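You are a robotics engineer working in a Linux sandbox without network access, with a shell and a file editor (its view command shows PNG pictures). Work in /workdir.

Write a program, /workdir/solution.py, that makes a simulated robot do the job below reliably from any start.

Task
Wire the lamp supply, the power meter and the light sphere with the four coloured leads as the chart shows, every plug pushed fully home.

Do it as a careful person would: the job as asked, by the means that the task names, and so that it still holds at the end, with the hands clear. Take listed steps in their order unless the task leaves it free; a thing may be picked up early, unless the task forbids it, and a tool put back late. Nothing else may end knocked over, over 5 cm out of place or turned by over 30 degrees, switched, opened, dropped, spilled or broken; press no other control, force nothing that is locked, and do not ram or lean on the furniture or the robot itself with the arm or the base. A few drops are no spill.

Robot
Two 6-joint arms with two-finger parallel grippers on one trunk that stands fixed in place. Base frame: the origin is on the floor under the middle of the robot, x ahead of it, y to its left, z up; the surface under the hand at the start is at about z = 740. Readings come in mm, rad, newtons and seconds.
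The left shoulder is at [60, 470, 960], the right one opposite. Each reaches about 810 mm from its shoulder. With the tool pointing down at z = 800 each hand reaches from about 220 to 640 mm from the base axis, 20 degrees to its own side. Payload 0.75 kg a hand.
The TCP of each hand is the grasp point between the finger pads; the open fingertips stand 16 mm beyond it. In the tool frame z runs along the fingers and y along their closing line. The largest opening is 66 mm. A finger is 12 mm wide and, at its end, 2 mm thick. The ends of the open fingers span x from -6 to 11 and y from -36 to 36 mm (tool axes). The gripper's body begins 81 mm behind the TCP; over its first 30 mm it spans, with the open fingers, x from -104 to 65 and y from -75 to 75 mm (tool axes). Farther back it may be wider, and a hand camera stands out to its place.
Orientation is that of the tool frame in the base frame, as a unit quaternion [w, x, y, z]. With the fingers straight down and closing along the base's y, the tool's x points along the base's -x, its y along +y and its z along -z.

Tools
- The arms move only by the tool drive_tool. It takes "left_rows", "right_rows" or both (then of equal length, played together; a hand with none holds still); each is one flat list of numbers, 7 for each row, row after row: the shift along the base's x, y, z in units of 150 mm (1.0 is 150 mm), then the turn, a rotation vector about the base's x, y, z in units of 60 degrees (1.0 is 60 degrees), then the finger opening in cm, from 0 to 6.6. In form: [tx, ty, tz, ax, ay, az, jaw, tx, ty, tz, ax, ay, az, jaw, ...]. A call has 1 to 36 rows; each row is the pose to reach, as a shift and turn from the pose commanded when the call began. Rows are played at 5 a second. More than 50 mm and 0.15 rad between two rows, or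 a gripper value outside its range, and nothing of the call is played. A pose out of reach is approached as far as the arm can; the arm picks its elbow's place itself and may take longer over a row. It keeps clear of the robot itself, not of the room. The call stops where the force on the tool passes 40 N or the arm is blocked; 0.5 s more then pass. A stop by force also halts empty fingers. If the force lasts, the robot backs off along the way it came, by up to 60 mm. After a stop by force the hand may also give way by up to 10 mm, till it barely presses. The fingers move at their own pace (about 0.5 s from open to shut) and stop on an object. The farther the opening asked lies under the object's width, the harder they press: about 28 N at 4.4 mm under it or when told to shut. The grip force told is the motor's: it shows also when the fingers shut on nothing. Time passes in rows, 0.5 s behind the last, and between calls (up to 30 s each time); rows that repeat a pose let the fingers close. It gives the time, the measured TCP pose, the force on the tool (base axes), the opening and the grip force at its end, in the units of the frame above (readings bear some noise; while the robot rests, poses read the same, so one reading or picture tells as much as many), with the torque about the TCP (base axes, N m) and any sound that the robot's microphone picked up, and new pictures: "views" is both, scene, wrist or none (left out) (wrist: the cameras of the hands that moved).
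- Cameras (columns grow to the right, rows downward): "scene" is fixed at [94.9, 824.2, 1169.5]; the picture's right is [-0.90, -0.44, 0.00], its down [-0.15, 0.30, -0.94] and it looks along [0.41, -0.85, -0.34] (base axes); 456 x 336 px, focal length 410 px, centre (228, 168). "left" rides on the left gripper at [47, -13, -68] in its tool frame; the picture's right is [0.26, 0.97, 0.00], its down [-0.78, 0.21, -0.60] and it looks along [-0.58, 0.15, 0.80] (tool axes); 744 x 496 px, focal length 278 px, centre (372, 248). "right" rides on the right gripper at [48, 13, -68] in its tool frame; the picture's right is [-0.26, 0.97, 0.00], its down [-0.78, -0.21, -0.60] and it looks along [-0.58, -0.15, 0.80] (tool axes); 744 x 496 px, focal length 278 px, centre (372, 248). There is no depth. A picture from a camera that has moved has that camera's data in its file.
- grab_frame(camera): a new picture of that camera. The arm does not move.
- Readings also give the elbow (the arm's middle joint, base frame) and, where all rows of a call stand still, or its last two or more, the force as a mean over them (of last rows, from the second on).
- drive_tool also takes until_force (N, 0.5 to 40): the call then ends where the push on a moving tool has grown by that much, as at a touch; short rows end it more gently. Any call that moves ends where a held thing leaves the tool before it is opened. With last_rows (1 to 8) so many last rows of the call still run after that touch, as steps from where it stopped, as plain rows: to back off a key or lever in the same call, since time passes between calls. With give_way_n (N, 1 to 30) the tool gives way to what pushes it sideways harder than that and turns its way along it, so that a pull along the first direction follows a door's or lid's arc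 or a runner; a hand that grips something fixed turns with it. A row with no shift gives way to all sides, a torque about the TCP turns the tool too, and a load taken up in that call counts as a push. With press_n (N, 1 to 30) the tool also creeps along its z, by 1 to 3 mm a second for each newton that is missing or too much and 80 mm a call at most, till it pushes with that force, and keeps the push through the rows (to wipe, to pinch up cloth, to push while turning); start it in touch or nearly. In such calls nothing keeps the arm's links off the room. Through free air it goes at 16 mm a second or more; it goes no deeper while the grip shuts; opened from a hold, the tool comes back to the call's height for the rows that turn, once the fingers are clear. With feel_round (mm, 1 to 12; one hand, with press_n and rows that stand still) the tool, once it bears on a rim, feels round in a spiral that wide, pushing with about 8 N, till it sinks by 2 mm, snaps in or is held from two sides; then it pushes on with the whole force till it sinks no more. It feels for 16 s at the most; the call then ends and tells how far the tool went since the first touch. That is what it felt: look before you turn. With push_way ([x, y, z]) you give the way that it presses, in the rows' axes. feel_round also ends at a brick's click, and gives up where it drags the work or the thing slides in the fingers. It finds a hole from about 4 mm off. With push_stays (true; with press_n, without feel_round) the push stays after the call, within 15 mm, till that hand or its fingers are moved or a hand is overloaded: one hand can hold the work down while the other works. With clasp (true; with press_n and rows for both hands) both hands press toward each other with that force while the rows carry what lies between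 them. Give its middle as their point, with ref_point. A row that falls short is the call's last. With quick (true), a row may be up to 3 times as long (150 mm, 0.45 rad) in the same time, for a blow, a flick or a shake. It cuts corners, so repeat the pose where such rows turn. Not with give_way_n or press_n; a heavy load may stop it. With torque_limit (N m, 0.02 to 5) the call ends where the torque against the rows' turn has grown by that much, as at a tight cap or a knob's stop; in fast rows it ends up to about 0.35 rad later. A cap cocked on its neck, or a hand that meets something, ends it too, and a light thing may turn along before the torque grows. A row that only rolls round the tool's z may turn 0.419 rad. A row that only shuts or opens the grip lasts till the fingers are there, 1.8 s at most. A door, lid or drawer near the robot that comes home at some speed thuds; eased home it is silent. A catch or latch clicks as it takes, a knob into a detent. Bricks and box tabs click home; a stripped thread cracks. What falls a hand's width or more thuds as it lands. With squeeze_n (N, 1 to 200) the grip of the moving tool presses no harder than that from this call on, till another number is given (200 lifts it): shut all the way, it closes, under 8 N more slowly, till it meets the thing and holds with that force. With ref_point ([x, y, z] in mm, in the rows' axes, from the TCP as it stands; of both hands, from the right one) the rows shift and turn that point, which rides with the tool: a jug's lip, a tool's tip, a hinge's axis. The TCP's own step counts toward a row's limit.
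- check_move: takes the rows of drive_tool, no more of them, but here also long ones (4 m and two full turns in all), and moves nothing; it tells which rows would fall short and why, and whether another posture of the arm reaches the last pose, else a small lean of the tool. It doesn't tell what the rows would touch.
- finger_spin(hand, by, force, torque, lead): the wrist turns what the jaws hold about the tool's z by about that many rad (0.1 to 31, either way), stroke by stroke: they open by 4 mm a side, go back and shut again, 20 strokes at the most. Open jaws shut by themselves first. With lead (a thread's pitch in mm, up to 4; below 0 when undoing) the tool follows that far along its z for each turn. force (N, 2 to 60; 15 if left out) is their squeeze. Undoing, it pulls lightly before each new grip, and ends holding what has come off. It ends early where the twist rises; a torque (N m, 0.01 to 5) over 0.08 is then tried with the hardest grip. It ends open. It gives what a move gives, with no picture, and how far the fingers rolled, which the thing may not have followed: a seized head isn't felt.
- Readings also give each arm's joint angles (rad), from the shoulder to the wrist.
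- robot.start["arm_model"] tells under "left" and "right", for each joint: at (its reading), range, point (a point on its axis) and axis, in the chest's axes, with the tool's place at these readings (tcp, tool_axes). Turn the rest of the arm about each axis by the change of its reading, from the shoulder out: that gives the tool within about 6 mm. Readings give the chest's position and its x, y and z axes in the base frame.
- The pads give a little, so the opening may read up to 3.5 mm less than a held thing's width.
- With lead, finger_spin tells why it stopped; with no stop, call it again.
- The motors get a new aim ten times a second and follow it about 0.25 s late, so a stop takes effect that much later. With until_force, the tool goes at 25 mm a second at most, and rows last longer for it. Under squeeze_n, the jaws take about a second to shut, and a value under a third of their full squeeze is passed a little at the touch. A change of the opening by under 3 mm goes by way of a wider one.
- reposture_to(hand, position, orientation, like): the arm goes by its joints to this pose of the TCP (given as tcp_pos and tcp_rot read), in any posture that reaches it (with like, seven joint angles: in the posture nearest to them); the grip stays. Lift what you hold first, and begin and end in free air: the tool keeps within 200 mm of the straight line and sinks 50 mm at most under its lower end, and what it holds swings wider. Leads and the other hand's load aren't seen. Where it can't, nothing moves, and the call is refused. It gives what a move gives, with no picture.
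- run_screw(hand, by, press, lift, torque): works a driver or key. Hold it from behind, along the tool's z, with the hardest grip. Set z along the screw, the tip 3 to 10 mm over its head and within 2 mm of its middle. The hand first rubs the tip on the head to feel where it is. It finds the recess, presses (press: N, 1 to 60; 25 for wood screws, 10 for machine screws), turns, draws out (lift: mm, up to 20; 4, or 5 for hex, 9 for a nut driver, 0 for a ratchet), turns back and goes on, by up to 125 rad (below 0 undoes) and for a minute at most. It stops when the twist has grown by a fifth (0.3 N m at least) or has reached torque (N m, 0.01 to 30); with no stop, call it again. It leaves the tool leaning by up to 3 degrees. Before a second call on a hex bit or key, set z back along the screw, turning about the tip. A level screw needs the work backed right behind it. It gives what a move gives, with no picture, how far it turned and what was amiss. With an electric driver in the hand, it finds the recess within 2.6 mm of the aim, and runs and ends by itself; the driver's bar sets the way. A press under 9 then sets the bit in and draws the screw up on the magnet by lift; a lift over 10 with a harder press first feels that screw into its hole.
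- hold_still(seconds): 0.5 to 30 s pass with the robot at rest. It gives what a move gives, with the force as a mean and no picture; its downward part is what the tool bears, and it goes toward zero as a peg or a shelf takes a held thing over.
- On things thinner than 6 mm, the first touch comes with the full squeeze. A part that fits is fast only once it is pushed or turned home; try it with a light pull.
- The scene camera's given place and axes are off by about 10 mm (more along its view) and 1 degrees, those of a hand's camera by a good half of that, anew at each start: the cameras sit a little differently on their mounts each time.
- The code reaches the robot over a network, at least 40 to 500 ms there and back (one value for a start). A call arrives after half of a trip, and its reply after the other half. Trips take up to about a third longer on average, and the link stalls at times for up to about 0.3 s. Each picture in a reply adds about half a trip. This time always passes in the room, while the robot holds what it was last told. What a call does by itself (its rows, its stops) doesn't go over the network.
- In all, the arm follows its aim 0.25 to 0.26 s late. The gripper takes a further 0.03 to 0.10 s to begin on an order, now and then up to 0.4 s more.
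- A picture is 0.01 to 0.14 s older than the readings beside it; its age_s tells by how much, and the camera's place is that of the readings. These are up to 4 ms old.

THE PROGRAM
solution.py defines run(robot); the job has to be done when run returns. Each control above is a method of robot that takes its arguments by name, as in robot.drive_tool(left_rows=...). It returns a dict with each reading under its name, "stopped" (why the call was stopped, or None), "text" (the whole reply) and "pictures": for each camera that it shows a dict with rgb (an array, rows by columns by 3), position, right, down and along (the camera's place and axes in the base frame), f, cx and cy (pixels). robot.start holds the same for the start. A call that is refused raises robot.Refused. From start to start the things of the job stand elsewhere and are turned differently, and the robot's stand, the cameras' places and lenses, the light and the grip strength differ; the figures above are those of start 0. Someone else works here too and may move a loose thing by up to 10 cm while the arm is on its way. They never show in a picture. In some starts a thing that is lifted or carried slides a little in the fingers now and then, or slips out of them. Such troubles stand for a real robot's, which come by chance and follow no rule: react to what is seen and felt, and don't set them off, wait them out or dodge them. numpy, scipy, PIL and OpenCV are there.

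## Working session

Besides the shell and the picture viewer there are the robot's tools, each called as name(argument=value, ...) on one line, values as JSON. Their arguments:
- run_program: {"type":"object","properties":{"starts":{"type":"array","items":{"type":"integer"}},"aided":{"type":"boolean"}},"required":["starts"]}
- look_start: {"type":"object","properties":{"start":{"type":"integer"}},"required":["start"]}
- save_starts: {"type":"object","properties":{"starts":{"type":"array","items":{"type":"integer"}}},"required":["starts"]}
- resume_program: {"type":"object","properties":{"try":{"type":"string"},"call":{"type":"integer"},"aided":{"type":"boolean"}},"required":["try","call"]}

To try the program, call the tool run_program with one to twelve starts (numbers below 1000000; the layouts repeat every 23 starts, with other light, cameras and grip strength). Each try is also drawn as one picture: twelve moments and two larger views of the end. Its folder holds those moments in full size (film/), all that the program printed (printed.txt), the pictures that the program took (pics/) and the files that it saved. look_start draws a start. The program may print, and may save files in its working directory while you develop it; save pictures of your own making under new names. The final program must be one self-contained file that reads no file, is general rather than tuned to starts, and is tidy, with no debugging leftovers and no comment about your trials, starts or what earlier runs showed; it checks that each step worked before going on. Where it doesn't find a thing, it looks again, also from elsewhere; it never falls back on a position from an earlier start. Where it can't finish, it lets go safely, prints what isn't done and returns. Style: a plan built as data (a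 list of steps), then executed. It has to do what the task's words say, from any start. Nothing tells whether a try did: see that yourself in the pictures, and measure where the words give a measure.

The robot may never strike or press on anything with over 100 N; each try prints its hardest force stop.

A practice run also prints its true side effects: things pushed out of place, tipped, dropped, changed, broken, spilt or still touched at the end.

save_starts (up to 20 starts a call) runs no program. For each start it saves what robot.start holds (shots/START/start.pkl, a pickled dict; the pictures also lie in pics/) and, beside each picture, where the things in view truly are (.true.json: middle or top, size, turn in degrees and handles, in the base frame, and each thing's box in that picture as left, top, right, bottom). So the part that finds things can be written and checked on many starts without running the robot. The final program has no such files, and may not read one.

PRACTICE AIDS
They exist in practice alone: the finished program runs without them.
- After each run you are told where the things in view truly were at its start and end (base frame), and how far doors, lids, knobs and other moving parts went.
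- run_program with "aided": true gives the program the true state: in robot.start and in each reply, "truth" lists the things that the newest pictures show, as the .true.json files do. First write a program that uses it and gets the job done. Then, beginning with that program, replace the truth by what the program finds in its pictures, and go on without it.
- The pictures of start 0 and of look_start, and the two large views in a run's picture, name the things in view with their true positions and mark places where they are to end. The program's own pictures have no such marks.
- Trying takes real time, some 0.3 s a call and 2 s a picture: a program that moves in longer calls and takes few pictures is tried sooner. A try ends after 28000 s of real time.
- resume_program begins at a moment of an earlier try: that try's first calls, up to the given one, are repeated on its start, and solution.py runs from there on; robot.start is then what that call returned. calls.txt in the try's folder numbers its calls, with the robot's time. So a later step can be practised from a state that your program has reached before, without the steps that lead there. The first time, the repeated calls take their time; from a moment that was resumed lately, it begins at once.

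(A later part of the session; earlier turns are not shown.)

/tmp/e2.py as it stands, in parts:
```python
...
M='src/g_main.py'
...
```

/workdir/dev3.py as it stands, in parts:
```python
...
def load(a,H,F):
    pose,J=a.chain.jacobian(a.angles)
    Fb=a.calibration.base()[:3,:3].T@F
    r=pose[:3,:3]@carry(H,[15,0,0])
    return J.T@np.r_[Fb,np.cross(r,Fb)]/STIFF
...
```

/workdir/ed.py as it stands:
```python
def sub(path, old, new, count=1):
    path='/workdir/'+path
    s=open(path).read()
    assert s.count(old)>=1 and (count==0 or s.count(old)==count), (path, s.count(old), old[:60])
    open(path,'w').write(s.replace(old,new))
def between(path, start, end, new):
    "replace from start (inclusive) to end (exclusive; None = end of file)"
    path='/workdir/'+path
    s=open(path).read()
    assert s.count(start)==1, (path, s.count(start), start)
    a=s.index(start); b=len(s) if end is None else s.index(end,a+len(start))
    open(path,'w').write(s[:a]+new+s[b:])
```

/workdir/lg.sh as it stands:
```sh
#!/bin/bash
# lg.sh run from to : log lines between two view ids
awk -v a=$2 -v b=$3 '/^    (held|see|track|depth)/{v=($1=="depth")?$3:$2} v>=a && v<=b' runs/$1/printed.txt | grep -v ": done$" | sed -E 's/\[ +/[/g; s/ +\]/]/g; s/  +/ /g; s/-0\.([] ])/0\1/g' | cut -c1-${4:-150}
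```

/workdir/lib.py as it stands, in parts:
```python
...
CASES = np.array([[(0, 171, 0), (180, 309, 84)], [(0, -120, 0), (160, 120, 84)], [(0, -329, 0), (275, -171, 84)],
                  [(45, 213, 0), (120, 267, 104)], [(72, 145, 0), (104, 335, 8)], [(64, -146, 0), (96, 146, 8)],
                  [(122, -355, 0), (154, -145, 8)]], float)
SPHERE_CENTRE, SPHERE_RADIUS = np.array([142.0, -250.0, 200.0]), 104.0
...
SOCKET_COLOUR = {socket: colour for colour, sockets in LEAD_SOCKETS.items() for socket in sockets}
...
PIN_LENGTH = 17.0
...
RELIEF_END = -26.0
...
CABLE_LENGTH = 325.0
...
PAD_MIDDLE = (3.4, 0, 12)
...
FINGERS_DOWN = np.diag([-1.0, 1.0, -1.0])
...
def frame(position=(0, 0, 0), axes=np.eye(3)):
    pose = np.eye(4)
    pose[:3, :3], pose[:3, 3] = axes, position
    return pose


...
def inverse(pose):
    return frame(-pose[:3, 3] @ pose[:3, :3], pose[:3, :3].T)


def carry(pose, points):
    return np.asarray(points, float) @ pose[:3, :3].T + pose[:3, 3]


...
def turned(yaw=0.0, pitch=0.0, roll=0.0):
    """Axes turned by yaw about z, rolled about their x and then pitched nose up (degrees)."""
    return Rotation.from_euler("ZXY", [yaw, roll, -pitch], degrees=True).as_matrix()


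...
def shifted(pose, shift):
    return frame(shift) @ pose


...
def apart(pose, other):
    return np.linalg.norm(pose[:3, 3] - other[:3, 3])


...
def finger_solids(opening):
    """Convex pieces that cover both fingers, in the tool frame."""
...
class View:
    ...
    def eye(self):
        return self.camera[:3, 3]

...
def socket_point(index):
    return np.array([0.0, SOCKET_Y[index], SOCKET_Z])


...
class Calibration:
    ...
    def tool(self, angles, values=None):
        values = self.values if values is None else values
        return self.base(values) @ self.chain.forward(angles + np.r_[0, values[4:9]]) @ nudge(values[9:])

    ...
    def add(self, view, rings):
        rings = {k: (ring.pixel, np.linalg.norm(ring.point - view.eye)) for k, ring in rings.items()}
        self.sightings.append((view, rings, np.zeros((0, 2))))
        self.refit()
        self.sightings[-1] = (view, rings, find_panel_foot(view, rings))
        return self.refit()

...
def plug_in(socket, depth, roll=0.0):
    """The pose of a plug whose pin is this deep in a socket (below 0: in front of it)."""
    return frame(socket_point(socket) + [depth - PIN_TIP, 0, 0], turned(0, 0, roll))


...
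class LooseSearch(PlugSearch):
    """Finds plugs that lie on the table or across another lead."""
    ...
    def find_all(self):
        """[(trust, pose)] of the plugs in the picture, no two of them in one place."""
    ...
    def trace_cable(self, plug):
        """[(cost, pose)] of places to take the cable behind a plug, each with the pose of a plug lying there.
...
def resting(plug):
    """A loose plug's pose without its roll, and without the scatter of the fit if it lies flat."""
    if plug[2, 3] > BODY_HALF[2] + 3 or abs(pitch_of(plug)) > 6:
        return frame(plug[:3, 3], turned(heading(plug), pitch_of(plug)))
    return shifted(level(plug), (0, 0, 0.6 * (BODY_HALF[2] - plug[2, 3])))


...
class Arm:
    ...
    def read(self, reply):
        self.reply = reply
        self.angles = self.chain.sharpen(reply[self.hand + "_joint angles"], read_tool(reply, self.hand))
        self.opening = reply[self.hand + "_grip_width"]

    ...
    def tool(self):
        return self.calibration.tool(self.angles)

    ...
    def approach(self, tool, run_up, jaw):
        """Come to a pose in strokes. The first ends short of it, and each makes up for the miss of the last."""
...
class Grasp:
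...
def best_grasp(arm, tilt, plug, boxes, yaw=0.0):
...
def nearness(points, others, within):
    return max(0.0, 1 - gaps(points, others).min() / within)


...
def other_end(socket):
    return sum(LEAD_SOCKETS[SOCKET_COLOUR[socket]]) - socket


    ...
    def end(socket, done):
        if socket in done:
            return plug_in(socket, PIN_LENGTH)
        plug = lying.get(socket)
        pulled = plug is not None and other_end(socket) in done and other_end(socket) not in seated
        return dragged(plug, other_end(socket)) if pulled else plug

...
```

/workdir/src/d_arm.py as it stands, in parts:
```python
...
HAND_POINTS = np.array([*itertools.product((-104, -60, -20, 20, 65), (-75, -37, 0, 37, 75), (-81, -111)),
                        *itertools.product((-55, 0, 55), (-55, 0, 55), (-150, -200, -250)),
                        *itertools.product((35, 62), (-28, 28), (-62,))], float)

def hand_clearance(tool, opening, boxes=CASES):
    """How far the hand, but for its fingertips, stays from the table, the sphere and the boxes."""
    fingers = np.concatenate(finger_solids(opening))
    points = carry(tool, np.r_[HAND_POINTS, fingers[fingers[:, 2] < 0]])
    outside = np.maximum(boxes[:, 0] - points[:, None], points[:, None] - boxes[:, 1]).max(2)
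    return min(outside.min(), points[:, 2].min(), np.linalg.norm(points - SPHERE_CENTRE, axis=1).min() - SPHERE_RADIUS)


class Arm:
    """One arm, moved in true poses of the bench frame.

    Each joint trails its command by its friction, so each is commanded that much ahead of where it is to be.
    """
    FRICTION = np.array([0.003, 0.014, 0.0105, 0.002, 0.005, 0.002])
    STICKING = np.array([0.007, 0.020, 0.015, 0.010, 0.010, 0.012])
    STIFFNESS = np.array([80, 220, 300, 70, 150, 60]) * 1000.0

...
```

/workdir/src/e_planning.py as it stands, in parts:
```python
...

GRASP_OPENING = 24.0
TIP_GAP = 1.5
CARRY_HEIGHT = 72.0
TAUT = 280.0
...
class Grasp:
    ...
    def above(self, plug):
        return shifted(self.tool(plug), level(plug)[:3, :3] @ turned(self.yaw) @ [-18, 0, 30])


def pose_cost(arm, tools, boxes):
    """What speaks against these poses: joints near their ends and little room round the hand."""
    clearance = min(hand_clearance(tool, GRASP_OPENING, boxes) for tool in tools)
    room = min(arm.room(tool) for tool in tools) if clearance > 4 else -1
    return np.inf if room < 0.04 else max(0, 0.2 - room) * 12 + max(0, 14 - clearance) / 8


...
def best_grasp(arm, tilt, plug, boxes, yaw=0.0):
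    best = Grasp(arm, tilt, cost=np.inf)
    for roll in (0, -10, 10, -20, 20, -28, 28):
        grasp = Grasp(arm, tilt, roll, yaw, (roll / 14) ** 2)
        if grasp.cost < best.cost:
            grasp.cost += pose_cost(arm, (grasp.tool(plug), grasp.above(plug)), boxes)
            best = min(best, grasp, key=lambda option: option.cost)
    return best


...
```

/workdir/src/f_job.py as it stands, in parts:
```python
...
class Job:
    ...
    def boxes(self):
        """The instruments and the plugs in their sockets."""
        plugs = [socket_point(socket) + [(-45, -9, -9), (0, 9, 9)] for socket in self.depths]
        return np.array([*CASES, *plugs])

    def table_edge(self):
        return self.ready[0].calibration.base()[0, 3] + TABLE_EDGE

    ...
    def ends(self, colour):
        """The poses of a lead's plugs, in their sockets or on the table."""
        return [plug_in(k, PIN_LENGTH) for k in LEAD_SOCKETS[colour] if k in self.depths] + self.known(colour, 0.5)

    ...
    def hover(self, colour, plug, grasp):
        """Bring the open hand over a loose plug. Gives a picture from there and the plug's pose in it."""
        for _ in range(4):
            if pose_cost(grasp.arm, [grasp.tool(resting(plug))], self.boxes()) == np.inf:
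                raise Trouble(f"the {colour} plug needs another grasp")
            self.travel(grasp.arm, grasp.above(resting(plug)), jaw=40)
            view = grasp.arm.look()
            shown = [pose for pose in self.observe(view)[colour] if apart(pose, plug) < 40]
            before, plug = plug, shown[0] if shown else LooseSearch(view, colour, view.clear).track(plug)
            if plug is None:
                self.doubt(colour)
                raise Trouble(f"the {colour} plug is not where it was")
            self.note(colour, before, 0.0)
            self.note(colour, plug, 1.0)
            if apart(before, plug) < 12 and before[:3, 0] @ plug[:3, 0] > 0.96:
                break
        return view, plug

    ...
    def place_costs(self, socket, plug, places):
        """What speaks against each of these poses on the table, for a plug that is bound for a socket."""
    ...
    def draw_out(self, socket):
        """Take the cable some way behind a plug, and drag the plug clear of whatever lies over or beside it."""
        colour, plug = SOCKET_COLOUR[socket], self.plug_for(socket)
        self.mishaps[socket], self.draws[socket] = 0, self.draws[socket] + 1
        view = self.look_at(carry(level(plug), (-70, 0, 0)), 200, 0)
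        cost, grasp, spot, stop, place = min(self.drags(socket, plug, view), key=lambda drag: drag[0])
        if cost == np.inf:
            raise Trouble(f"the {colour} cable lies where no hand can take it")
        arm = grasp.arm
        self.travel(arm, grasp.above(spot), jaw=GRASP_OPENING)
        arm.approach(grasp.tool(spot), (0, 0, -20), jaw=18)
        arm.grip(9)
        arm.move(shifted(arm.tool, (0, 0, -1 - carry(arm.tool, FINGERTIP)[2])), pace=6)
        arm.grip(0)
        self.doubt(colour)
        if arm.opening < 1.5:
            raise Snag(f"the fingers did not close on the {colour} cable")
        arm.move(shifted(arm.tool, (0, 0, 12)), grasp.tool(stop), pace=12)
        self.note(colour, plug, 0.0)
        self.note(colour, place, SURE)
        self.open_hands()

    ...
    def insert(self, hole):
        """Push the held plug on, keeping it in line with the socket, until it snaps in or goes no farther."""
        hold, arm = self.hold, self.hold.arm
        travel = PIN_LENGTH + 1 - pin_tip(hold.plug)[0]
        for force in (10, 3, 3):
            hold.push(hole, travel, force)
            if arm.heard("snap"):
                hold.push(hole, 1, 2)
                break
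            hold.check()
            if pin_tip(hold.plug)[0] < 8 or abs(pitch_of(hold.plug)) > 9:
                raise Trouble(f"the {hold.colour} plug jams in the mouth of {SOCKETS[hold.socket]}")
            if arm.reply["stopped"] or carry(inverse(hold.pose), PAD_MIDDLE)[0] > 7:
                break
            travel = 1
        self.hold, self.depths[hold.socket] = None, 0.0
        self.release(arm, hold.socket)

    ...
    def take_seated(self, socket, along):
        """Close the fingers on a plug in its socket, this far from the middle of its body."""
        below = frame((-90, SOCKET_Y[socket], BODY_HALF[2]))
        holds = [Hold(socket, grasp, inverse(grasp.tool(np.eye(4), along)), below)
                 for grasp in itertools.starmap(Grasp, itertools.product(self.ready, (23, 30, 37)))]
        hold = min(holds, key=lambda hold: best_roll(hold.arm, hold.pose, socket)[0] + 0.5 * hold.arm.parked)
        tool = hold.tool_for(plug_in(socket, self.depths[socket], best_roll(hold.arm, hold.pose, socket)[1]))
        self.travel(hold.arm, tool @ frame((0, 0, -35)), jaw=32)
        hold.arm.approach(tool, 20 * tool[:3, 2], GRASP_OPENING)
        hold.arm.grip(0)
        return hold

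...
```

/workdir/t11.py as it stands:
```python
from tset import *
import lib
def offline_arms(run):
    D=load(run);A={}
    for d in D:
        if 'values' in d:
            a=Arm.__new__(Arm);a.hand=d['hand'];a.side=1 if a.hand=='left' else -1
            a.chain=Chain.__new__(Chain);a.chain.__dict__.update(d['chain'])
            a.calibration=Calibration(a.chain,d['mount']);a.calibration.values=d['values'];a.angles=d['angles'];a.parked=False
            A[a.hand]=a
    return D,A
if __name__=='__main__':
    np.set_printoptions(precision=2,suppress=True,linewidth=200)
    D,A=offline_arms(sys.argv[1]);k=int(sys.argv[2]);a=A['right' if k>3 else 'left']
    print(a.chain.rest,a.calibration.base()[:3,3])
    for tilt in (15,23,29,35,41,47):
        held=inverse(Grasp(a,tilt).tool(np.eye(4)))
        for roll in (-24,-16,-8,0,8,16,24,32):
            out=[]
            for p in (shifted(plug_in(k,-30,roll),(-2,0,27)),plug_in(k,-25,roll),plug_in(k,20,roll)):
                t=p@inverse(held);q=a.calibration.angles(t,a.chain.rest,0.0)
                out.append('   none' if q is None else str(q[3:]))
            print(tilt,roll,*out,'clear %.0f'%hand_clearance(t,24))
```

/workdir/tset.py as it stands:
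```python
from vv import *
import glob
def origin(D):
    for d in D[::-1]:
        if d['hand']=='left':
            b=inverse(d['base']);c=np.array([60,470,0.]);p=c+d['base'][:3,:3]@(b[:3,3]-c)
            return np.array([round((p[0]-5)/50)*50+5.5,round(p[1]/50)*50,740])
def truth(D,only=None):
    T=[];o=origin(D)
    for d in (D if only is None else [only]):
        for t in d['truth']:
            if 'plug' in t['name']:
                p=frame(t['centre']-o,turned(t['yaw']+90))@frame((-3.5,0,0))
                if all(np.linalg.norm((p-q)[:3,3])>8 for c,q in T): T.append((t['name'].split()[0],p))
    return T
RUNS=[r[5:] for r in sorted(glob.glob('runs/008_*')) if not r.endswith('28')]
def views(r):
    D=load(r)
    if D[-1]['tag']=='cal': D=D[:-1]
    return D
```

```bash
cd /workdir && ./lg.sh 013_start129 46 52 260; echo; ./lg.sh 013_start134 64 70 260; echo; grep "depth 3" runs/013_start134/printed.txt; echo; ./lg.sh 013_start137 112 145 170
```

```text
 held 46 m0.79 slip [-0.2 -0.2 0.6 0.5 -1.] pads [-1.8 0 0.9] up 1.0 tip [6.2 33.4 45.9]
 !call 111 {'heard': 'snap'}
 push [11.8 0.4 -0.3] 10 went [11.9 -0.5 -0.3] F [-17.7 8.5 1.2]
 push [1. 0.8 -0.1] 2 went [0.1 -0.2 -0.1] F [-20.8 9.4 2.6]
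 depth 3 47 17.7
 see 48 look_ black(-49,290,7.0 y52 u-0 r3)
 TAKE 1 black (-49,290,7.0 y52 u-0 r3) left tilt 23 roll -20 yaw 0.0 cost 3.2 call 118
 see 49 hover black(-49,292,6.1 y52 u-0 r2)
 !call 121 stopped in row 9 (left hand): the force on the tool passed its limit at 48 N (th 
connect supply N: the left hand met something on its way
 DRAW_OUT 1
 see 50 look_ black(-49,291,7.0 y52 u0 r4)
 down err [-1.5 5.6 -2.3] tips 7.5 F [-1.7 1.7 3.6]
 down err [0 0.9 -0.8] tips 1.3 F [-1.6 1.6 3.7]
 down err [-0.1 4.1 0.3] tips 0.9 F [-4. 3.6 7.9]
 down err [0.4 1. 1.2] tips 0.8 F [-8.7 8.9 9.7]
 grip 2.3 tips [-111.6 204.8 0.9] [-5.8 5.5 9.1]
 DRAWN (-83,217,7.0 y5 u-0 r0)
 see 52 look_ black(-94,223,6.8 y32 u0 r-1) blue(-37,-19,6.5 y0 u-0 r-2)
 TAKE 1 black (-94,223,6.8 y32 u0 r-1) left tilt 23 roll 0 yaw 0.0 cost 0.2 call 140

 see 64 hover black(-81,314,6.6 y66 u1 r3)
 down err [2.1 -1.2 3.8] tips 17.2 F [-2.1 0.4 2.9]
 track 65 (-82,314,6.5 y66 u1 r2)
 down err [4.6 -2.3 5.7] tips 3.1 F [-5.6 4.2 2.7]
 track 66 (-81,315,5.9 y66 u0 r3)
connect supply N: another lead lies over the black plug
 DRAW_OUT 1
 see 67 look_ black(-82,312,7.2 y67 u0 r6)
 down err [0.4 1.3 -8.1] tips 1.8 F [-0.5 0.4 2.4]
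 down err [1.7 2.1 -4.3] tips 1.6 F [-4.3 4.9 11.1]
 down err [1.2 0.4 -2.5] tips 1.7 F [-6.8 7.8 10.8]
 down err [1.4 1.1 -1.1] tips 1.3 F [-9. 8.6 12.7]
 grip 2.9 tips [-136.6 162.5 1.6] [-15.2 13.8 21.]
 !call 171 stopped in row 19 (left hand): the force on the tool passed its limit at 40 N (t 
connect supply N: the left hand met something on its way
 DRAW_OUT 1
 see 69 look_ black(-48,262,7.0 y36 u1 r3)
 down err [-1.7 1.9 -3.4] tips 6.4 F [1.2 -1.1 3.3]
 down err [0. 1.5 -2.2] tips 1.0 F [-6.6 6.8 4.1]
 down err [-3. -0.4 -1.3] tips 0.8 F [-7.2 6.3 10.]
 down err [0.5 -3.1 -0.2] tips 1.0 F [-6.1 3.9 6.5]
 grip 2.9 tips [-102. 216. 1.1] [-6.9 5. 11.1]
 DRAWN (-130,219,7.0 y8 u-0 r0)

    depth 3 62 18.9
    depth 3 146 16.2

 held 112 m0.96 slip [1. 0.5 -1.2 0.7 -0.8] pads [-3.1 -0.5 3.4] up 3.1 tip [-115.9 341.5 49.6]
 held 113 m0.92 slip [0.3 0.1 -0.3 0.2 -1.] pads [-3.4 -0.6 3.7] up 1.1 tip [-12. 211.3 43.5]
 hole [215.5 44.] TIP [-12.2 -4.4 -0.7]
 held 114 m1.00 slip [0.1 0.1 -0.2 0 -0.3] pads [-3.4 -0.7 3.8] up 0.5 tip [-5.6 214.4 44.3]
 hole [215.8 44.1] TIP [-5.7 -1.5 0.1]
 held 115 m1.00 slip [0.1 0.1 -0.2 -0.1 0.] pads [-3.4 -0.7 3.9] up 0.2 tip [-3.3 216.8 43.7]
 hole [215.8 44.3] TIP [-3.4 1. -0.5]
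 held 116 m0.92 slip [0.3 0.1 -0.4 0.1 -0.2] pads [-3.7 -0.7 4.2] up 0.3 tip [4.2 216.8 43.1]
 hole [216. 43.9] TIP [4. 0.7 -0.7]
 push [3.5 0. 0.] 2 went [3.9 -0.1 -0.2] F [-6.1 4. 0.3]
 held 117 m0.84 slip [-0.1 -0.1 0.2 0.1 -0.2] pads [-3.4 -0.6 3.8] up 0.1 tip [7.3 216.2 43.1]
 push [10.7 0.1 0.7] 10 went [7.2 0.1 -0.4] F [-18.8 5.2 0.9]
 held 118 m0.80 slip [-0.1 -0.1 0.3 0.1 -0.9] pads [-3.3 -0.6 3.6] up 0.6 tip [14. 216.2 43.2]
 push [1. 0.1 0.9] 3 went [1.2 0.4 -0.2] F [-22. 5.5 -0.8]
 held 119 m0.80 slip [0 -0.1 0.2 0.5 -0.7] pads [-3.3 -0.5 3.6] up 0.7 tip [14.7 216. 43.3]
 push [1. 0.1 0.8] 3 went [1.2 0.2 -0.2] F [-24.7 5.5 -0.7]
 held 120 m0.67 slip [-0.5 -0.2 1.3 0.3 -1.9] pads [-2.8 -0.4 2.4] up 2.2 tip [15.1 215.8 45.5]
 depth 1 124 13.0
 PUSH_HOME 1
 down err [2.8 -0.1 0.3] tips 49.5 F [-3.4 2.5 2.8]
 down err [2.2 0.2 1.4] tips 41.0 F [-4.4 2.8 3.1]
 grip 0.0 tips [-47.4 213.8 40.9] [-5.5 2.9 4.9]
 depth 1 128 12.6
 down err [3.6 0.3 1.] tips 49.7 F [-3.6 3.1 2.6]
 down err [3.5 0.6 0.4] tips 39.3 F [-5.2 2.5 3.9]
 grip 12.1 tips [-25.3 215.2 39.2] [-5.3 3.5 4.5]
connect supply N: the plug in supply N does not go fully home
 LAY (-70,215,6.5 y0 u-0 r0) call 313
 see 129 look_ black(-65,218,6.4 y-5 u-0 r2)
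 TAKE 1 black (-65,218,6.4 y-5 u-0 r2) left tilt 23 roll 0 yaw 0.0 cost 0.7 call 320
 see 130 hover black(-67,217,7.1 y-4 u1 r-2)
 down err [-0.7 2. -1.] tips 12.8 F [-0.3 1. 3.7]
 track 131 (-65,217,7.4 y-4 u-8 r5)
 down err [-2.2 3.4 -1.8] tips 2.1 F [-4.5 2.4 3.7]
 track 132 (-64,218,5.3 y-5 u-4 r1)
 GRIP 12.1 25.8
 ENTER 1 left [0.4 0.] call 329
 held 134 m0.96 slip [0.6 0.4 0.1 0.3 -4.7] pads [-5.1 -0.4 2.2] up 8.8 tip [-46.7 217.7 50.]
 held 135 m0.96 slip [0.8 0.2 -1.2 0.4 -1.7] pads [-5.8 -0.6 3.5] up 1.8 tip [-13.3 209.9 43.4]
 hole [215.7 43.8] TIP [-13.7 -5.8 -0.3]
 held 136 m0.88 slip [0.3 0. -0.5 0.4 -0.9] pads [-5.7 -0.6 3.4] up 1.2 tip [-4.3 214.2 44.]
 hole [215.8 44.2] TIP [-4.4 -1.6 -0.2]
 held 137 m1.00 slip [0.2 0.1 -0.6 0 0.] pads [-5.9 -0.7 3.7] up -0.0 tip [-4.9 217.7 42.8]
 hole [215.8 43.8] TIP [-5. 1.8 -0.8]
 held 138 m1.00 slip [0.1 0. -0.2 0.4 -0.2] pads [-5.8 -0.6 3.6] up 0.4 tip [-3.1 214.9 44.8]
 hole [215.9 44.] TIP [-3.2 -1. 0.8]
 held 139 m0.96 slip [0.3 0.1 -0.5 0. -0.2] pads [-6.1 -0.7 4.1] up 0.1 tip [-3.7 217. 42.7]
 hole [215.9 43.8] TIP [-3.8 1.1 -0.8]
 held 140 m0.96 slip [-0.2 -0.1 0.3 -0.1 0.] pads [-5.8 -0.6 3.5] up 0.2 tip [-4.3 215.2 44.7]
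 hole [215.9 43.8] TIP [-4.2 -0.6 0.7]
 held 141 m0.88 slip [0. 0 -0.1 0.1 0.3] pads [-5.9 -0.6 3.7] up -0.1 tip [3.5 215.8 44.]
 hole [215.9 44.] TIP [3.5 -0.1 0.1]
 push [4. 0. 0.] 2 went [3.7 0.6 -1.1] F [-5.2 2.5 2.4]
 held 142 m0.92 slip [-0.2 0 0.2 0.1 0.3] pads [-5.7 -0.6 3.5] up -0.5 tip [7. 216.3 43.]
 push [10.9 -0.2 0.6] 10 went [6.8 -0.1 -0.4] F [-18.3 4.9 2.5]
 held 143 m0.75 slip [-0.5 -0.3 1.4 0.2 -1.7] pads [-5.2 -0.3 2.3] up 0.9 tip [13.2 215.7 44.9]
 push [1. 0.1 -0.2] 3 went [0.8 0.2 -0.3] F [-22.2 5.7 2.8]
 held 144 m0.71 slip [-0.6 -0.3 1.2 0.2 -0.4] pads [-4.6 0 1.2] up 1.2 tip [13.3 215.3 46.]
 push [1. 0.1 -0.9] 3 went [3.5 0. -0.7] F [-24.8 5.9 2.1]
 held 145 m0.70 slip [-0.3 0. 0.7 0.5 -1.7] pads [-4.3 0 0.6] up 3.1 tip [16.5 215.6 47.]
```

```bash
cd /workdir && python3 vv.py 013_start129 3 0.7 47 48 49 50 013_start134 66 67 68 69 70
```

```text
(no output)
```

View /workdir/tmp/m.png

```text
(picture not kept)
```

```bash
cd /workdir && cat > t13.py <<'EOF'
# t13.py run call... : tool path of these calls
from t11 import *
run=sys.argv[1];D,A=offline_arms(run);M=pickle.load(open(f'runs/{run}/moves.pkl','rb'))
def ps(p):
    e=Rotation.from_matrix(p[:3,:3]@FINGERS_DOWN).as_euler('ZXY',degrees=True)
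    return f"({p[0,3]:.0f},{p[1,3]:.0f},{p[2,3]:.1f} y{e[0]:.0f} t{-e[2]:.0f} r{e[1]:.0f})"
for m in M:
    if str(m['call']) in sys.argv[2:]:
        a=A[m['hand']];T=[a.calibration.tool(q) for q in m['aims']]
        print(m['call'],m['tag'],len(T),ps(T[0]),'->',ps(T[-1]),'is',ps(m['tool']),'F',m['force'],m['opening'])
        f=np.concatenate([np.linspace(s[:4],s[4:],12).reshape(-1,3) for s in finger_solids(m['opening'])]);P=carry(m['tool'],f)
        print('    finger to seated plugs',[round(np.maximum(b[0]-P,P-b[1]).max(1).min()) for b in [socket_point(k)+[(-45,-9,-9),(0,9,9)] for k in range(8)]])
EOF
python3 t13.py 013_start134 165 166 167 168 169 170 171 172 173; python3 t13.py 013_start129 119 120 121 122; grep -E "^ *(171)[ :.]" runs/013_start134/calls.txt | cut -c1-400;  grep -E "^ *(121)[ :.]" runs/013_start129/calls.txt | cut -c1-400
```

```text
165 draw_out 10 (-134,166,40.4 y85 t15 r0) -> (-135,168,15.2 y85 t16 r1) is (-132,166,19.3 y84 t16 r-0) F [-4.3  4.9 11.1] 18.4
    finger to seated plugs [82, 40, 43, 68, 138, 188, 328, 378]
166 draw_out 10 (-137,163,38.7 y85 t15 r0) -> (-137,164,14.3 y85 t15 r0) is (-134,164,19.4 y84 t16 r-0) F [-6.8  7.8 10.8] 18.4
    finger to seated plugs [84, 42, 45, 65, 135, 185, 325, 375]
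167 draw_out 10 (-135,167,36.9 y85 t15 r0) -> (-134,167,13.3 y85 t15 r0) is (-133,166,19.0 y84 t16 r0) F [-9.   8.6 12.7] 18.9
    finger to seated plugs [82, 41, 44, 67, 137, 187, 327, 377]
168 draw_out 2 (-134,167,13.3 y85 t15 r0) -> (-134,167,13.3 y85 t15 r0) is (-134,166,19.1 y84 t16 r0) F [-7.6  6.4 16.4] 11.5
    finger to seated plugs [82, 45, 49, 67, 137, 187, 327, 377]
169 draw_out 3 (-136,170,9.3 y84 t17 r1) -> (-135,169,9.1 y84 t17 r1) is (-135,166,19.3 y83 t17 r0) F [-13.8  13.4  20.3] 11.2
    finger to seated plugs [83, 46, 50, 65, 135, 185, 325, 375]
170 draw_out 2 (-136,170,9.4 y84 t17 r1) -> (-136,170,9.4 y84 t17 r1) is (-136,166,19.3 y83 t17 r0) F [-15.2  13.8  21. ] 2.9
    finger to seated plugs [83, 50, 56, 65, 135, 185, 325, 375]
171 draw_out 19 (-136,168,30.0 y83 t17 r1) -> (-255,147,33.5 y9 t15 r-0) is (-182,150,57.5 y19 t17 r-8) F [ 5.3 -1.5  0. ] 2.9
    finger to seated plugs [122, 119, 119, 119, 150, 181, 321, 371]
172 draw_out 18 (-249,148,29.7 y13 t15 r0) -> (-136,166,19.3 y83 t17 r0) is (-151,163,19.6 y81 t17 r2) F [-10.1  10.3   8.4] 2.7
    finger to seated plugs [89, 63, 63, 71, 131, 181, 321, 371]
173 open_hands 2 (-136,166,19.3 y83 t17 r0) -> (-136,166,19.3 y83 t17 r0) is (-155,162,19.6 y81 t18 r2) F [-8.2  6.1 12.8] 21.9
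    finger to seated plugs [90, 56, 57, 64, 129, 179, 319, 369]
119 travel 13 (-100,327,161.1 y3 t11 r-1) -> (-64,274,48.4 y52 t23 r-20) is (-66,273,57.9 y52 t24 r-20) F [-4.2  3.4  3.7] 39.7
    finger to seated plugs [-2, 18, 111, 161, 231, 281, 421, 471]
121 take 10 (-56,300,37.6 y52 t23 r-19) -> (-49,295,29.9 y52 t23 r-20) is (-59,277,49.7 y51 t22 r-22) F [-0.3 -3.2  2.5] 22.6
    finger to seated plugs [-3, 21, 125, 175, 245, 295, 435, 485]
122 take 8 (-51,296,36.2 y52 t23 r-20) -> (-66,273,57.9 y52 t24 r-20) is (-68,277,55.7 y52 t24 r-20) F [-0.9  1.1 -2.6] 24.1
    finger to seated plugs [4, 22, 120, 170, 240, 290, 430, 480]
171 306.9 s drive_tool
121 183.0 s drive_tool
```

```bash
cd /workdir && python3 vv.py 013_start137 3 0.7 112 117 120 121 122 123 145 146 154 && ./lg.sh 013_start137 145 160 170
```

```text
 held 145 m0.70 slip [-0.3 0. 0.7 0.5 -1.7] pads [-4.3 0 0.6] up 3.1 tip [16.5 215.6 47.]
 depth 1 146 17.1
 depth 0 147 17.4
 depth 1 148 17.0
 depth 2 149 17.6
 depth 3 150 17.7
 depth 4 151 17.3
 depth 5 152 17.0
 depth 6 153 16.3
 depth 7 154 16.8
All eight plugs are home.
cpu 30 calls 375 views 155
 
```

View /workdir/tmp/m.png

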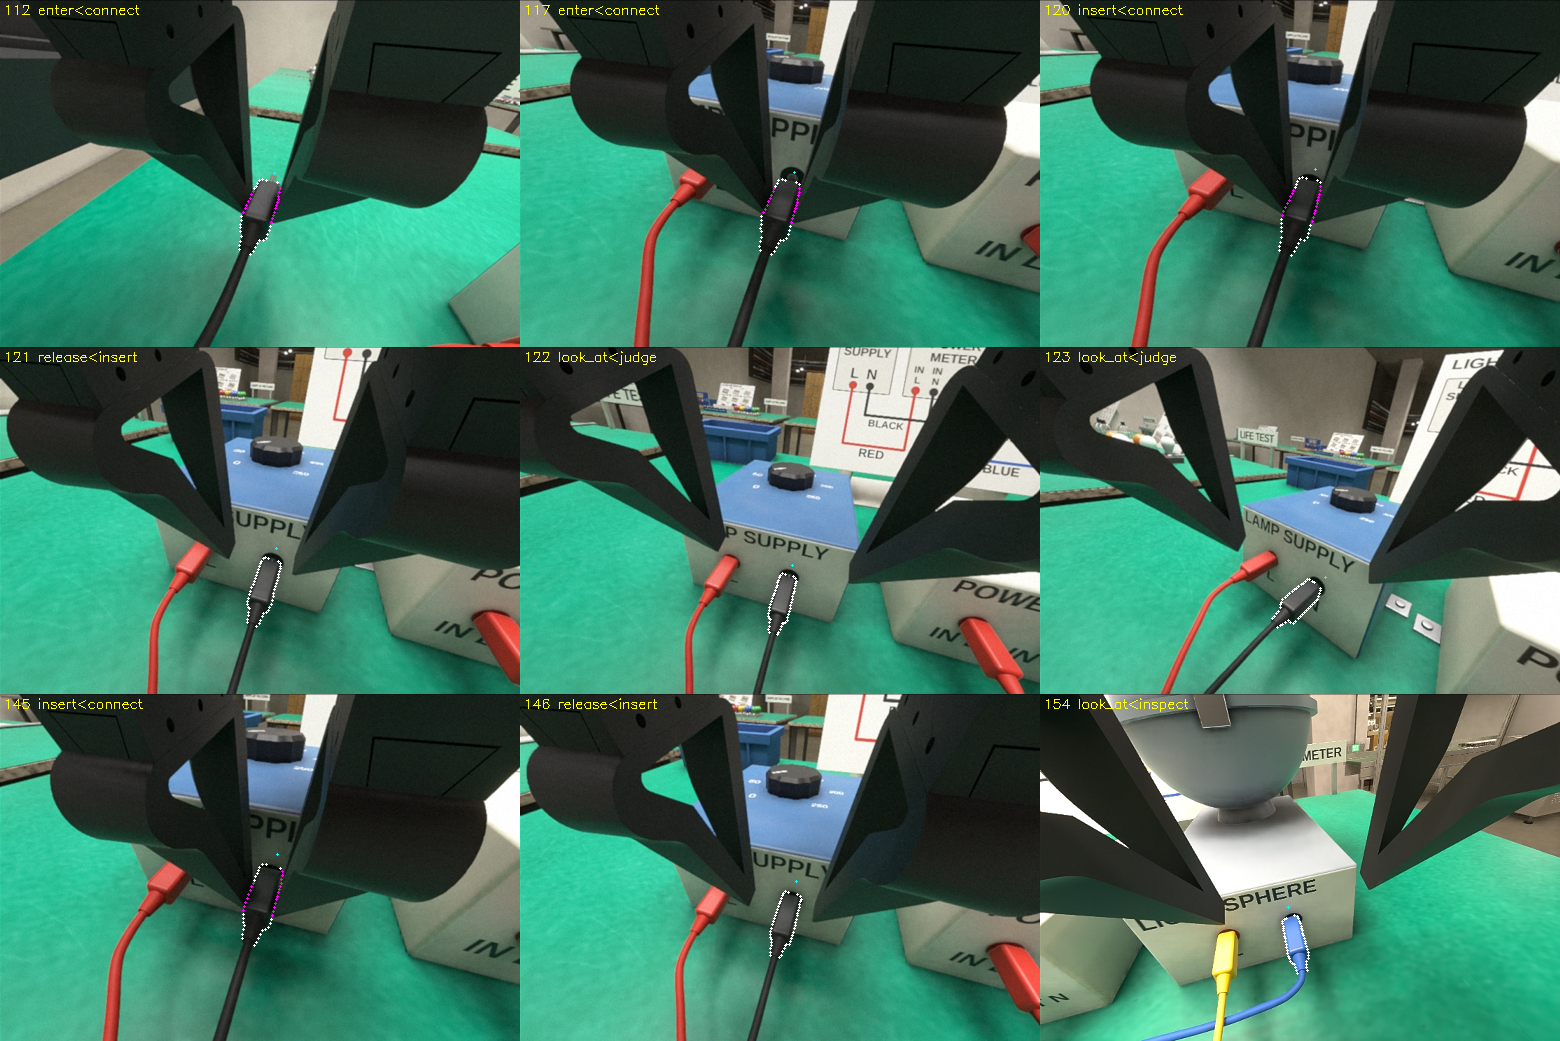

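```bash
cd /workdir && python3 - <<'EOF'
from ed import *
between('src/d_arm.py','def hand_clearance','class Arm:','''def hand_clearance(tool, opening, boxes=CASES):
    """How far the hand, but for its fingertips, stays from the table, the sphere and the boxes."""
    fingers = np.reshape([np.linspace(solid[:4], solid[4:], 5)[1:] for solid in finger_solids(opening)], (-1, 3))
    hand = np.r_[HAND_POINTS, fingers]
    points = carry(tool, hand)
    outside = np.maximum(boxes[:, 0] - points[:, None], points[:, None] - boxes[:, 1]).max(2)
    from_sphere = np.linalg.norm(points - SPHERE_CENTRE, axis=1) - SPHERE_RADIUS
    return min(outside.min(), points[hand[:, 2] < -20, 2].min(), from_sphere.min())


''')
sub('src/e_planning.py','''GRASP_OPENING = 24.0
''','''GRASP_OPENING = 24.0
HOVER_OPENING = 36.0
''')
sub('src/e_planning.py','def pose_cost(arm, tools, boxes):','def pose_cost(arm, tools, boxes, opening=GRASP_OPENING):')
sub('src/e_planning.py','hand_clearance(tool, GRASP_OPENING, boxes)','hand_clearance(tool, opening, boxes)')
sub('src/e_planning.py','''turned(self.yaw) @ [-18, 0, 30])
''','''turned(self.yaw) @ [-18, 0, 30])

    def awkwardness(self, plug, boxes):
        return max(pose_cost(self.arm, [self.tool(plug)], boxes),
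                   pose_cost(self.arm, [self.above(plug)], boxes, HOVER_OPENING))
''')
sub('src/e_planning.py','pose_cost(arm, (grasp.tool(plug), grasp.above(plug)), boxes)','grasp.awkwardness(plug, boxes)')
sub('src/f_job.py','pose_cost(grasp.arm, [grasp.tool(resting(plug))], self.boxes()) == np.inf','grasp.awkwardness(resting(plug), self.boxes()) == np.inf')
sub('src/f_job.py','jaw=40)','jaw=HOVER_OPENING)')
sub('src/f_job.py','for force in (10, 3, 3):','for force in (10, 3, 3, 3):')
sub('src/f_job.py','''inverse(grasp.tool(np.eye(4), along)), below)''','''inverse(grasp.tool(frame((0, 0, -4)), along)), below)''')
EOF
grep -n "def drags" -A18 src/f_job.py
python3 vv.py 013_start117 4 0.52 97 013_start119 51 013_start121 118 013_start132 51 114 013_start133 76 94 013_start134 111 013_start129 99 013_start135 118 013_start126 52 81
```

```text
357:    def drags(self, socket, plug, view):
358-        """Ways to drag a plug by its cable: cost, grasp, where it is taken and let go, and where the plug ends."""
359-        others, boxes, edge = self.others(socket), self.boxes(), self.table_edge()
360-        for spot_cost, spot in LooseSearch(view, SOCKET_COLOUR[socket], view.clear).trace_cable(plug):
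361-            grasp = min((best_grasp(arm, 15, spot, boxes, yaw) for arm in self.ready for yaw in (0, 180)),
362-                        key=lambda option: option.cost)
363-            stops = [spot @ frame(axes=turned(yaw)) @ frame((-length, 0, 12))
364-                     for yaw in range(-75, 76, 25) for length in (70, 95, 120)]
365-            places = [stop @ frame((apart(spot, plug), 0, -10)) for stop in stops]
366-            for stop, place, cost in zip(stops, places, self.place_costs(socket, plug, places)):
367-                way = np.linspace(spot[:2, 3], stop[:2, 3], 8)[2:]
368-                cost += sum(3 * nearness(way, points, 30) for points in others) + max(0, 80 - apart(place, plug)) / 15
369-                cost += pose_cost(grasp.arm, [grasp.tool(stop)], boxes) + max(0, edge + 60 - stop[0, 3]) / 10
370-                yield cost + spot_cost + grasp.cost, grasp, spot, stop, place
371-
372-    def draw_out(self, socket):
373-        """Take the cable some way behind a plug, and drag the plug clear of whatever lies over or beside it."""
374-        colour, plug = SOCKET_COLOUR[socket], self.plug_for(socket)
375-        self.mishaps[socket], self.draws[socket] = 0, self.draws[socket] + 1
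```

View /workdir/tmp/m.png

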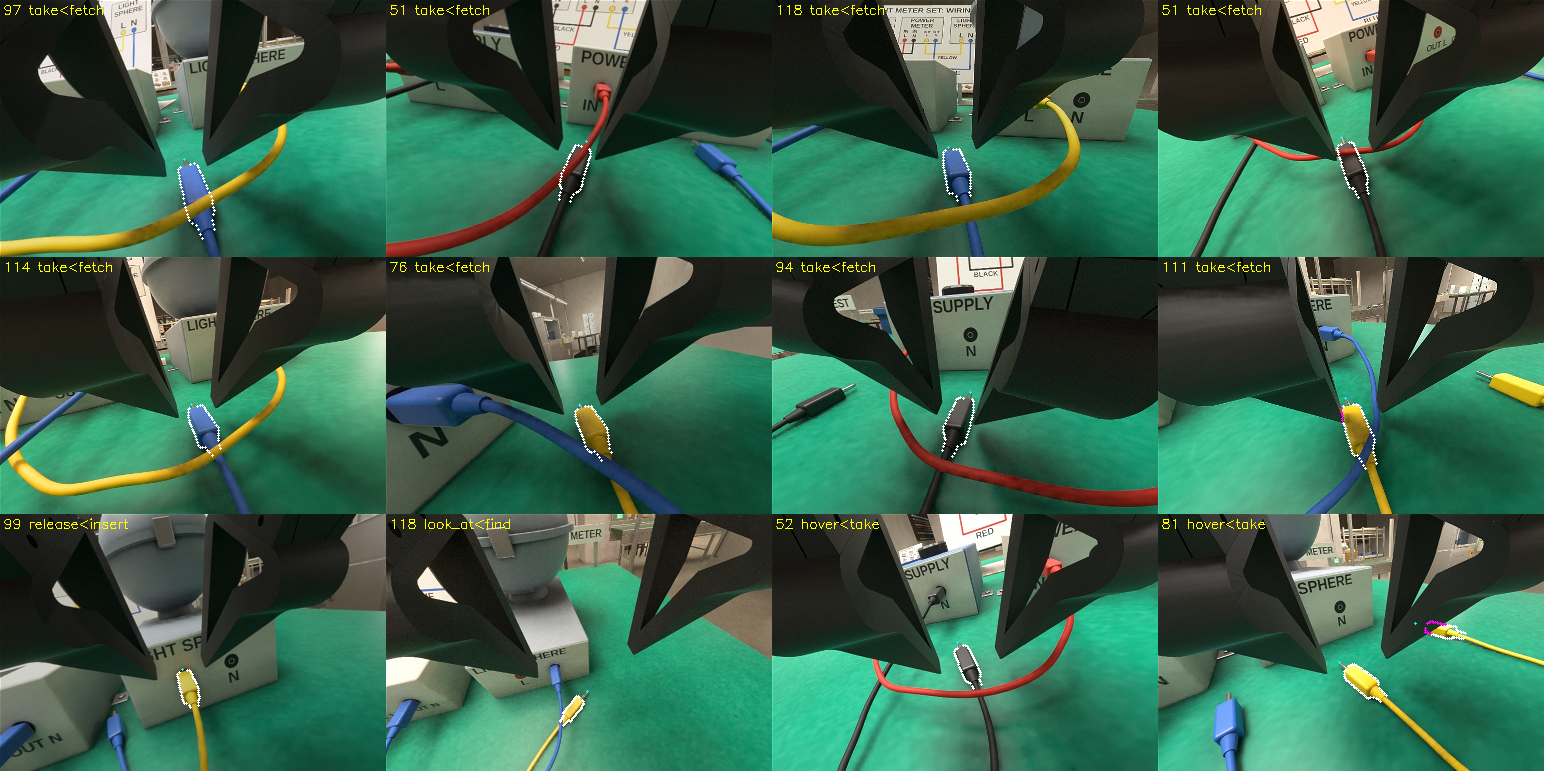

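```bash
cd /workdir && python3 - <<'EOF'
from ed import *
between('src/f_job.py','    def drags(self, socket, plug, view):','    def draw_out','''    def strain(self, socket, behind, hand):
        """What speaks against taking a lead here by a spot this far behind its plug: it may tug at the other end."""
        if other_end(socket) not in self.depths:
            return 0.0
        anchor = plug_in(other_end(socket), PIN_LENGTH + RELIEF_END)
        slack = CABLE_LENGTH - RELIEF_END - behind - apart(anchor, hand)
        return np.inf if slack < 20 else max(0, 50 - slack) / 6

    def drags(self, socket, plug, view):
        """Ways to drag a plug by its cable: cost, grasp, where it is taken and let go, and where the plug ends."""
        others, boxes, edge = self.others(socket), self.boxes(), self.table_edge()
        for spot_cost, spot in LooseSearch(view, SOCKET_COLOUR[socket], view.clear).trace_cable(plug):
            grasp = min((best_grasp(arm, 15, spot, boxes, yaw) for arm in self.ready for yaw in (0, 180)),
                        key=lambda option: option.cost)
            behind = apart(spot, plug)
            stops = [spot @ frame(axes=turned(yaw)) @ frame((-length, 0, 12))
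                     for yaw in range(-75, 76, 25) for length in (45, 70, 95, 120)]
            places = [stop @ frame((behind, 0, -10)) for stop in stops]
            for stop, place, cost in zip(stops, places, self.place_costs(socket, plug, places)):
                way = np.linspace(spot[:2, 3], stop[:2, 3], 8)[2:]
                cost += sum(3 * nearness(way, points, 30) for points in others) + max(0, 80 - apart(place, plug)) / 15
                cost += pose_cost(grasp.arm, [grasp.tool(stop)], boxes) + max(0, edge + 60 - stop[0, 3]) / 10
                yield cost + spot_cost + grasp.cost + self.strain(socket, behind, stop), grasp, spot, stop, place

''')
sub('src/f_job.py','arm.approach(grasp.tool(spot), (0, 0, -20), jaw=18)','arm.approach(shifted(grasp.tool(spot), (0, 0, 1.5)), (0, 0, -20), jaw=18)')
EOF
./build.sh devhead.py; python3 undefined.py
cat > t14.py <<'EOF'
# slack at the end of past drags
from t11 import *
for r in [r[5:] for r in sorted(glob.glob(f'runs/{sys.argv[1]}*'))]:
    L=open(f'runs/{r}/printed.txt').read().split('\n');seated=set();draws=[]
    for l in L:
        if l.startswith('    depth'): seated.add(int(l.split()[1]))
        if 'DRAW_OUT' in l: draws.append((int(l.split()[1]),set(seated)))
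    if not draws: continue
    D,A=offline_arms(r);M=pickle.load(open(f'runs/{r}/moves.pkl','rb'))
    G=[(a,b) for a,b in zip(M,M[1:]) if a['tag']==b['tag']=='draw_out' and a['opening']<5]
    for (k,s),(a,b) in zip(draws,G):
        d=[d for d in D if d['call']<=a['call'] and d.get('plugs') and 'socket' not in d]
        v=[d for d in D if d['call']<=a['call']][-1];v=mk(v);P=[p for t,p in LooseSearch(v,SOCKET_COLOUR[k],v.clear).find_all()]
        tip=lambda m:m@frame(PAD_MIDDLE);stop=tip(A[b['hand']].calibration.tool(b['aims'][-1]))
        beh=min([apart(p,tip(a['tool'])) for p in P],default=np.nan)
        sl=CABLE_LENGTH+26-beh-apart(plug_in(other_end(k),-9),stop) if other_end(k) in s else None
        print(r,k,'behind %.0f'%beh,'len %.0f'%apart(stop,tip(a['tool'])),'slack',sl and round(sl,0),'F',b['force'],'lag %.0f'%apart(stop,tip(b['tool'])))
EOF
python3 t14.py 013; python3 t14.py 011
```

```text
undefined set()
unused {'__str__'}
013_start117 7 behind 44 len 130 slack 68.0 F [ 4.5  5.  -4.9] lag 3
013_start119 3 behind nan len 99 slack nan F [ 2.9 -7.5 -3.7] lag 4
013_start121 3 behind 45 len 73 slack 88.0 F [ 2.4 -8.9 -4.4] lag 8
013_start121 7 behind 64 len 103 slack 57.0 F [ 3.4  4.4 -5.2] lag 4
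013_start123 4 behind 32 len 76 slack None F [-6.4 -7.4  1.9] lag 6
013_start129 1 behind 103 len 77 slack 21.0 F [ 4.2 -7.4 -2.3] lag 4
013_start129 7 behind 66 len 76 slack 188.0 F [-3.3 -7.   2.3] lag 8
013_start132 3 behind 36 len 96 slack 83.0 F [-3.2 11.8  1.5] lag 2
013_start132 5 behind 45 len 97 slack None F [ 3.8  8.7 -5.7] lag 6
013_start132 7 behind 54 len 97 slack 77.0 F [ 6.2  4.5 -3.8] lag 8
013_start133 6 behind 69 len 121 slack 161.0 F [ -3.  -16.1   3.9] lag 33
013_start133 3 behind 83 len 69 slack None F [-2.2  5.2  1.6] lag 3
013_start134 1 behind 156 len 122 slack -47.0 F [ 5.3 -1.5  0. ] lag 78
013_start134 1 behind 195 len 62 slack -10.0 F [-10.1  10.3   8.4] lag 16
013_start134 2 behind nan len 102 slack nan F [ 5.6 -7.  -4.9] lag 6
013_start134 4 behind 313 len 120 slack None F [ 6.8 -6.1 -5.2] lag 20
013_start135 0 behind 57 len 89 slack None F [-4.8 10.9  2.1] lag 3
013_start135 6 behind 51 len 98 slack 165.0 F [-4.6 -4.3  1.5] lag 6
011_start73 3 behind 199 len 92 slack -69.0 F [-3.1  8.   1.8] lag 4
011_start76 6 behind 68 len 96 slack 22.0 F [ 5.5  6.5 -4.7] lag 7
011_start82 5 behind 134 len 97 slack -13.0 F [15.5  2.1 -2. ] lag 49
011_start86 5 behind 35 len 95 slack None F [ 3.6  8.1 -5.6] lag 6
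```

```bash
cd /workdir && ./lg.sh 013_start133 76 80 200; python3 - <<'EOF'
import pickle
M=pickle.load(open('/workdir/runs/013_start133/moves.pkl','rb'))
print([m['call'] for m in M if m['tag']=='draw_out'])
EOF
python3 t13.py 013_start133 $(seq 196 206) | grep -v finger;  python3 vv.py 013_start133 3 0.7 77 78 79
```

```text
 track 76 (-68,-315,6.5 y-64 u-1 r0)
connect sphere L: another lead lies over the yellow plug
 DRAW_OUT 6
 see 77 look_ yellow(-67,-313,6.8 y-66 u0 r-5)
 down err [2.8 1.7 1.9] tips 11.8 F [2.4 1. 3.3]
 down err [4.5 2.1 2.2] tips 0.2 F [-4. -4.3 3.6]
 down err [3.6 3.3 2.3] tips 0.0 F [-5.1 -4.1 2.9]
 down err [5.2 3.9 2.6] tips 0.1 F [-3.6 -2.8 5.1]
 grip 2.8 tips [-97.5 -247.5 -0.1] [-5.2 -3.4 6.7]
 DRAWN (-102,-200,7.0 y-85 u-0 r0)
 see 79 look_ yellow(-51,-221,6.5 y-43 u-0 r4)
 TAKE 6 yellow (-51,-221,6.5 y-43 u-0 r4) right tilt 35 roll 0 yaw 0.0 cost 1.0 call 203
 see 80 hover yellow(-52,-222,6.9 y-44 u-2 r-0)
 down err [-1.2 1.2 -2.] tips 11.6 F [-5.7 -5.3 4.2]
[192, 193, 194, 195, 196, 197, 198, 199, 248, 249, 250, 251, 252, 253, 254, 255]
196 draw_out 2 (-99,-254,11.8 y-60 t15 r0) -> (-99,-254,11.8 y-60 t15 r0) is (-96,-251,17.8 y-59 t15 r1) F [-3.6 -2.6  4.1] 10.0
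197 draw_out 3 (-98,-255,11.2 y-59 t16 r0) -> (-98,-254,10.8 y-59 t16 r0) is (-96,-251,17.9 y-59 t16 r1) F [-6.1 -4.5  6.1] 10.0
198 draw_out 2 (-98,-254,10.8 y-59 t16 r0) -> (-98,-254,10.8 y-59 t16 r0) is (-96,-251,17.6 y-59 t16 r1) F [-5.2 -3.4  6.7] 2.8
199 draw_out 13 (-97,-253,26.9 y-59 t16 r1) -> (-109,-131,25.6 y-85 t15 r-0) is (-85,-152,27.0 y-86 t18 r1) F [ -3.  -16.1   3.9] 2.8
200 open_hands 2 (-90,-150,28.8 y-86 t17 r0) -> (-90,-150,28.8 y-86 t17 r0) is (-107,-128,26.8 y-84 t17 r0) F [-4.  -8.6  2.1] 23.8
201 open_hands 5 (-105,-121,39.9 y-84 t16 r1) -> (-106,-115,64.3 y-84 t16 r1) is (-122,-99,49.0 y-82 t16 r0) F [ 0.2 -0.6 -5.8] 23.8
202 travel 17 (-131,-100,68.6 y-82 t16 r0) -> (-141,-199,162.1 y-0 t10 r0) is (-141,-184,167.5 y-1 t7 r1) F [ 5.1  8.1 -0.7] 66.0
204 travel 12 (-141,-187,155.0 y-3 t8 r-1) -> (-67,-203,45.4 y-43 t35 r0) is (-72,-205,46.6 y-42 t35 r-1) F [-4.8 -6.1  4.2] 40.0
206 take 10 (-55,-216,39.5 y-44 t35 r0) -> (-55,-216,27.5 y-44 t35 r0) is (-58,-216,29.5 y-43 t35 r-0) F [-5.7 -5.3  4.2] 24.0
```

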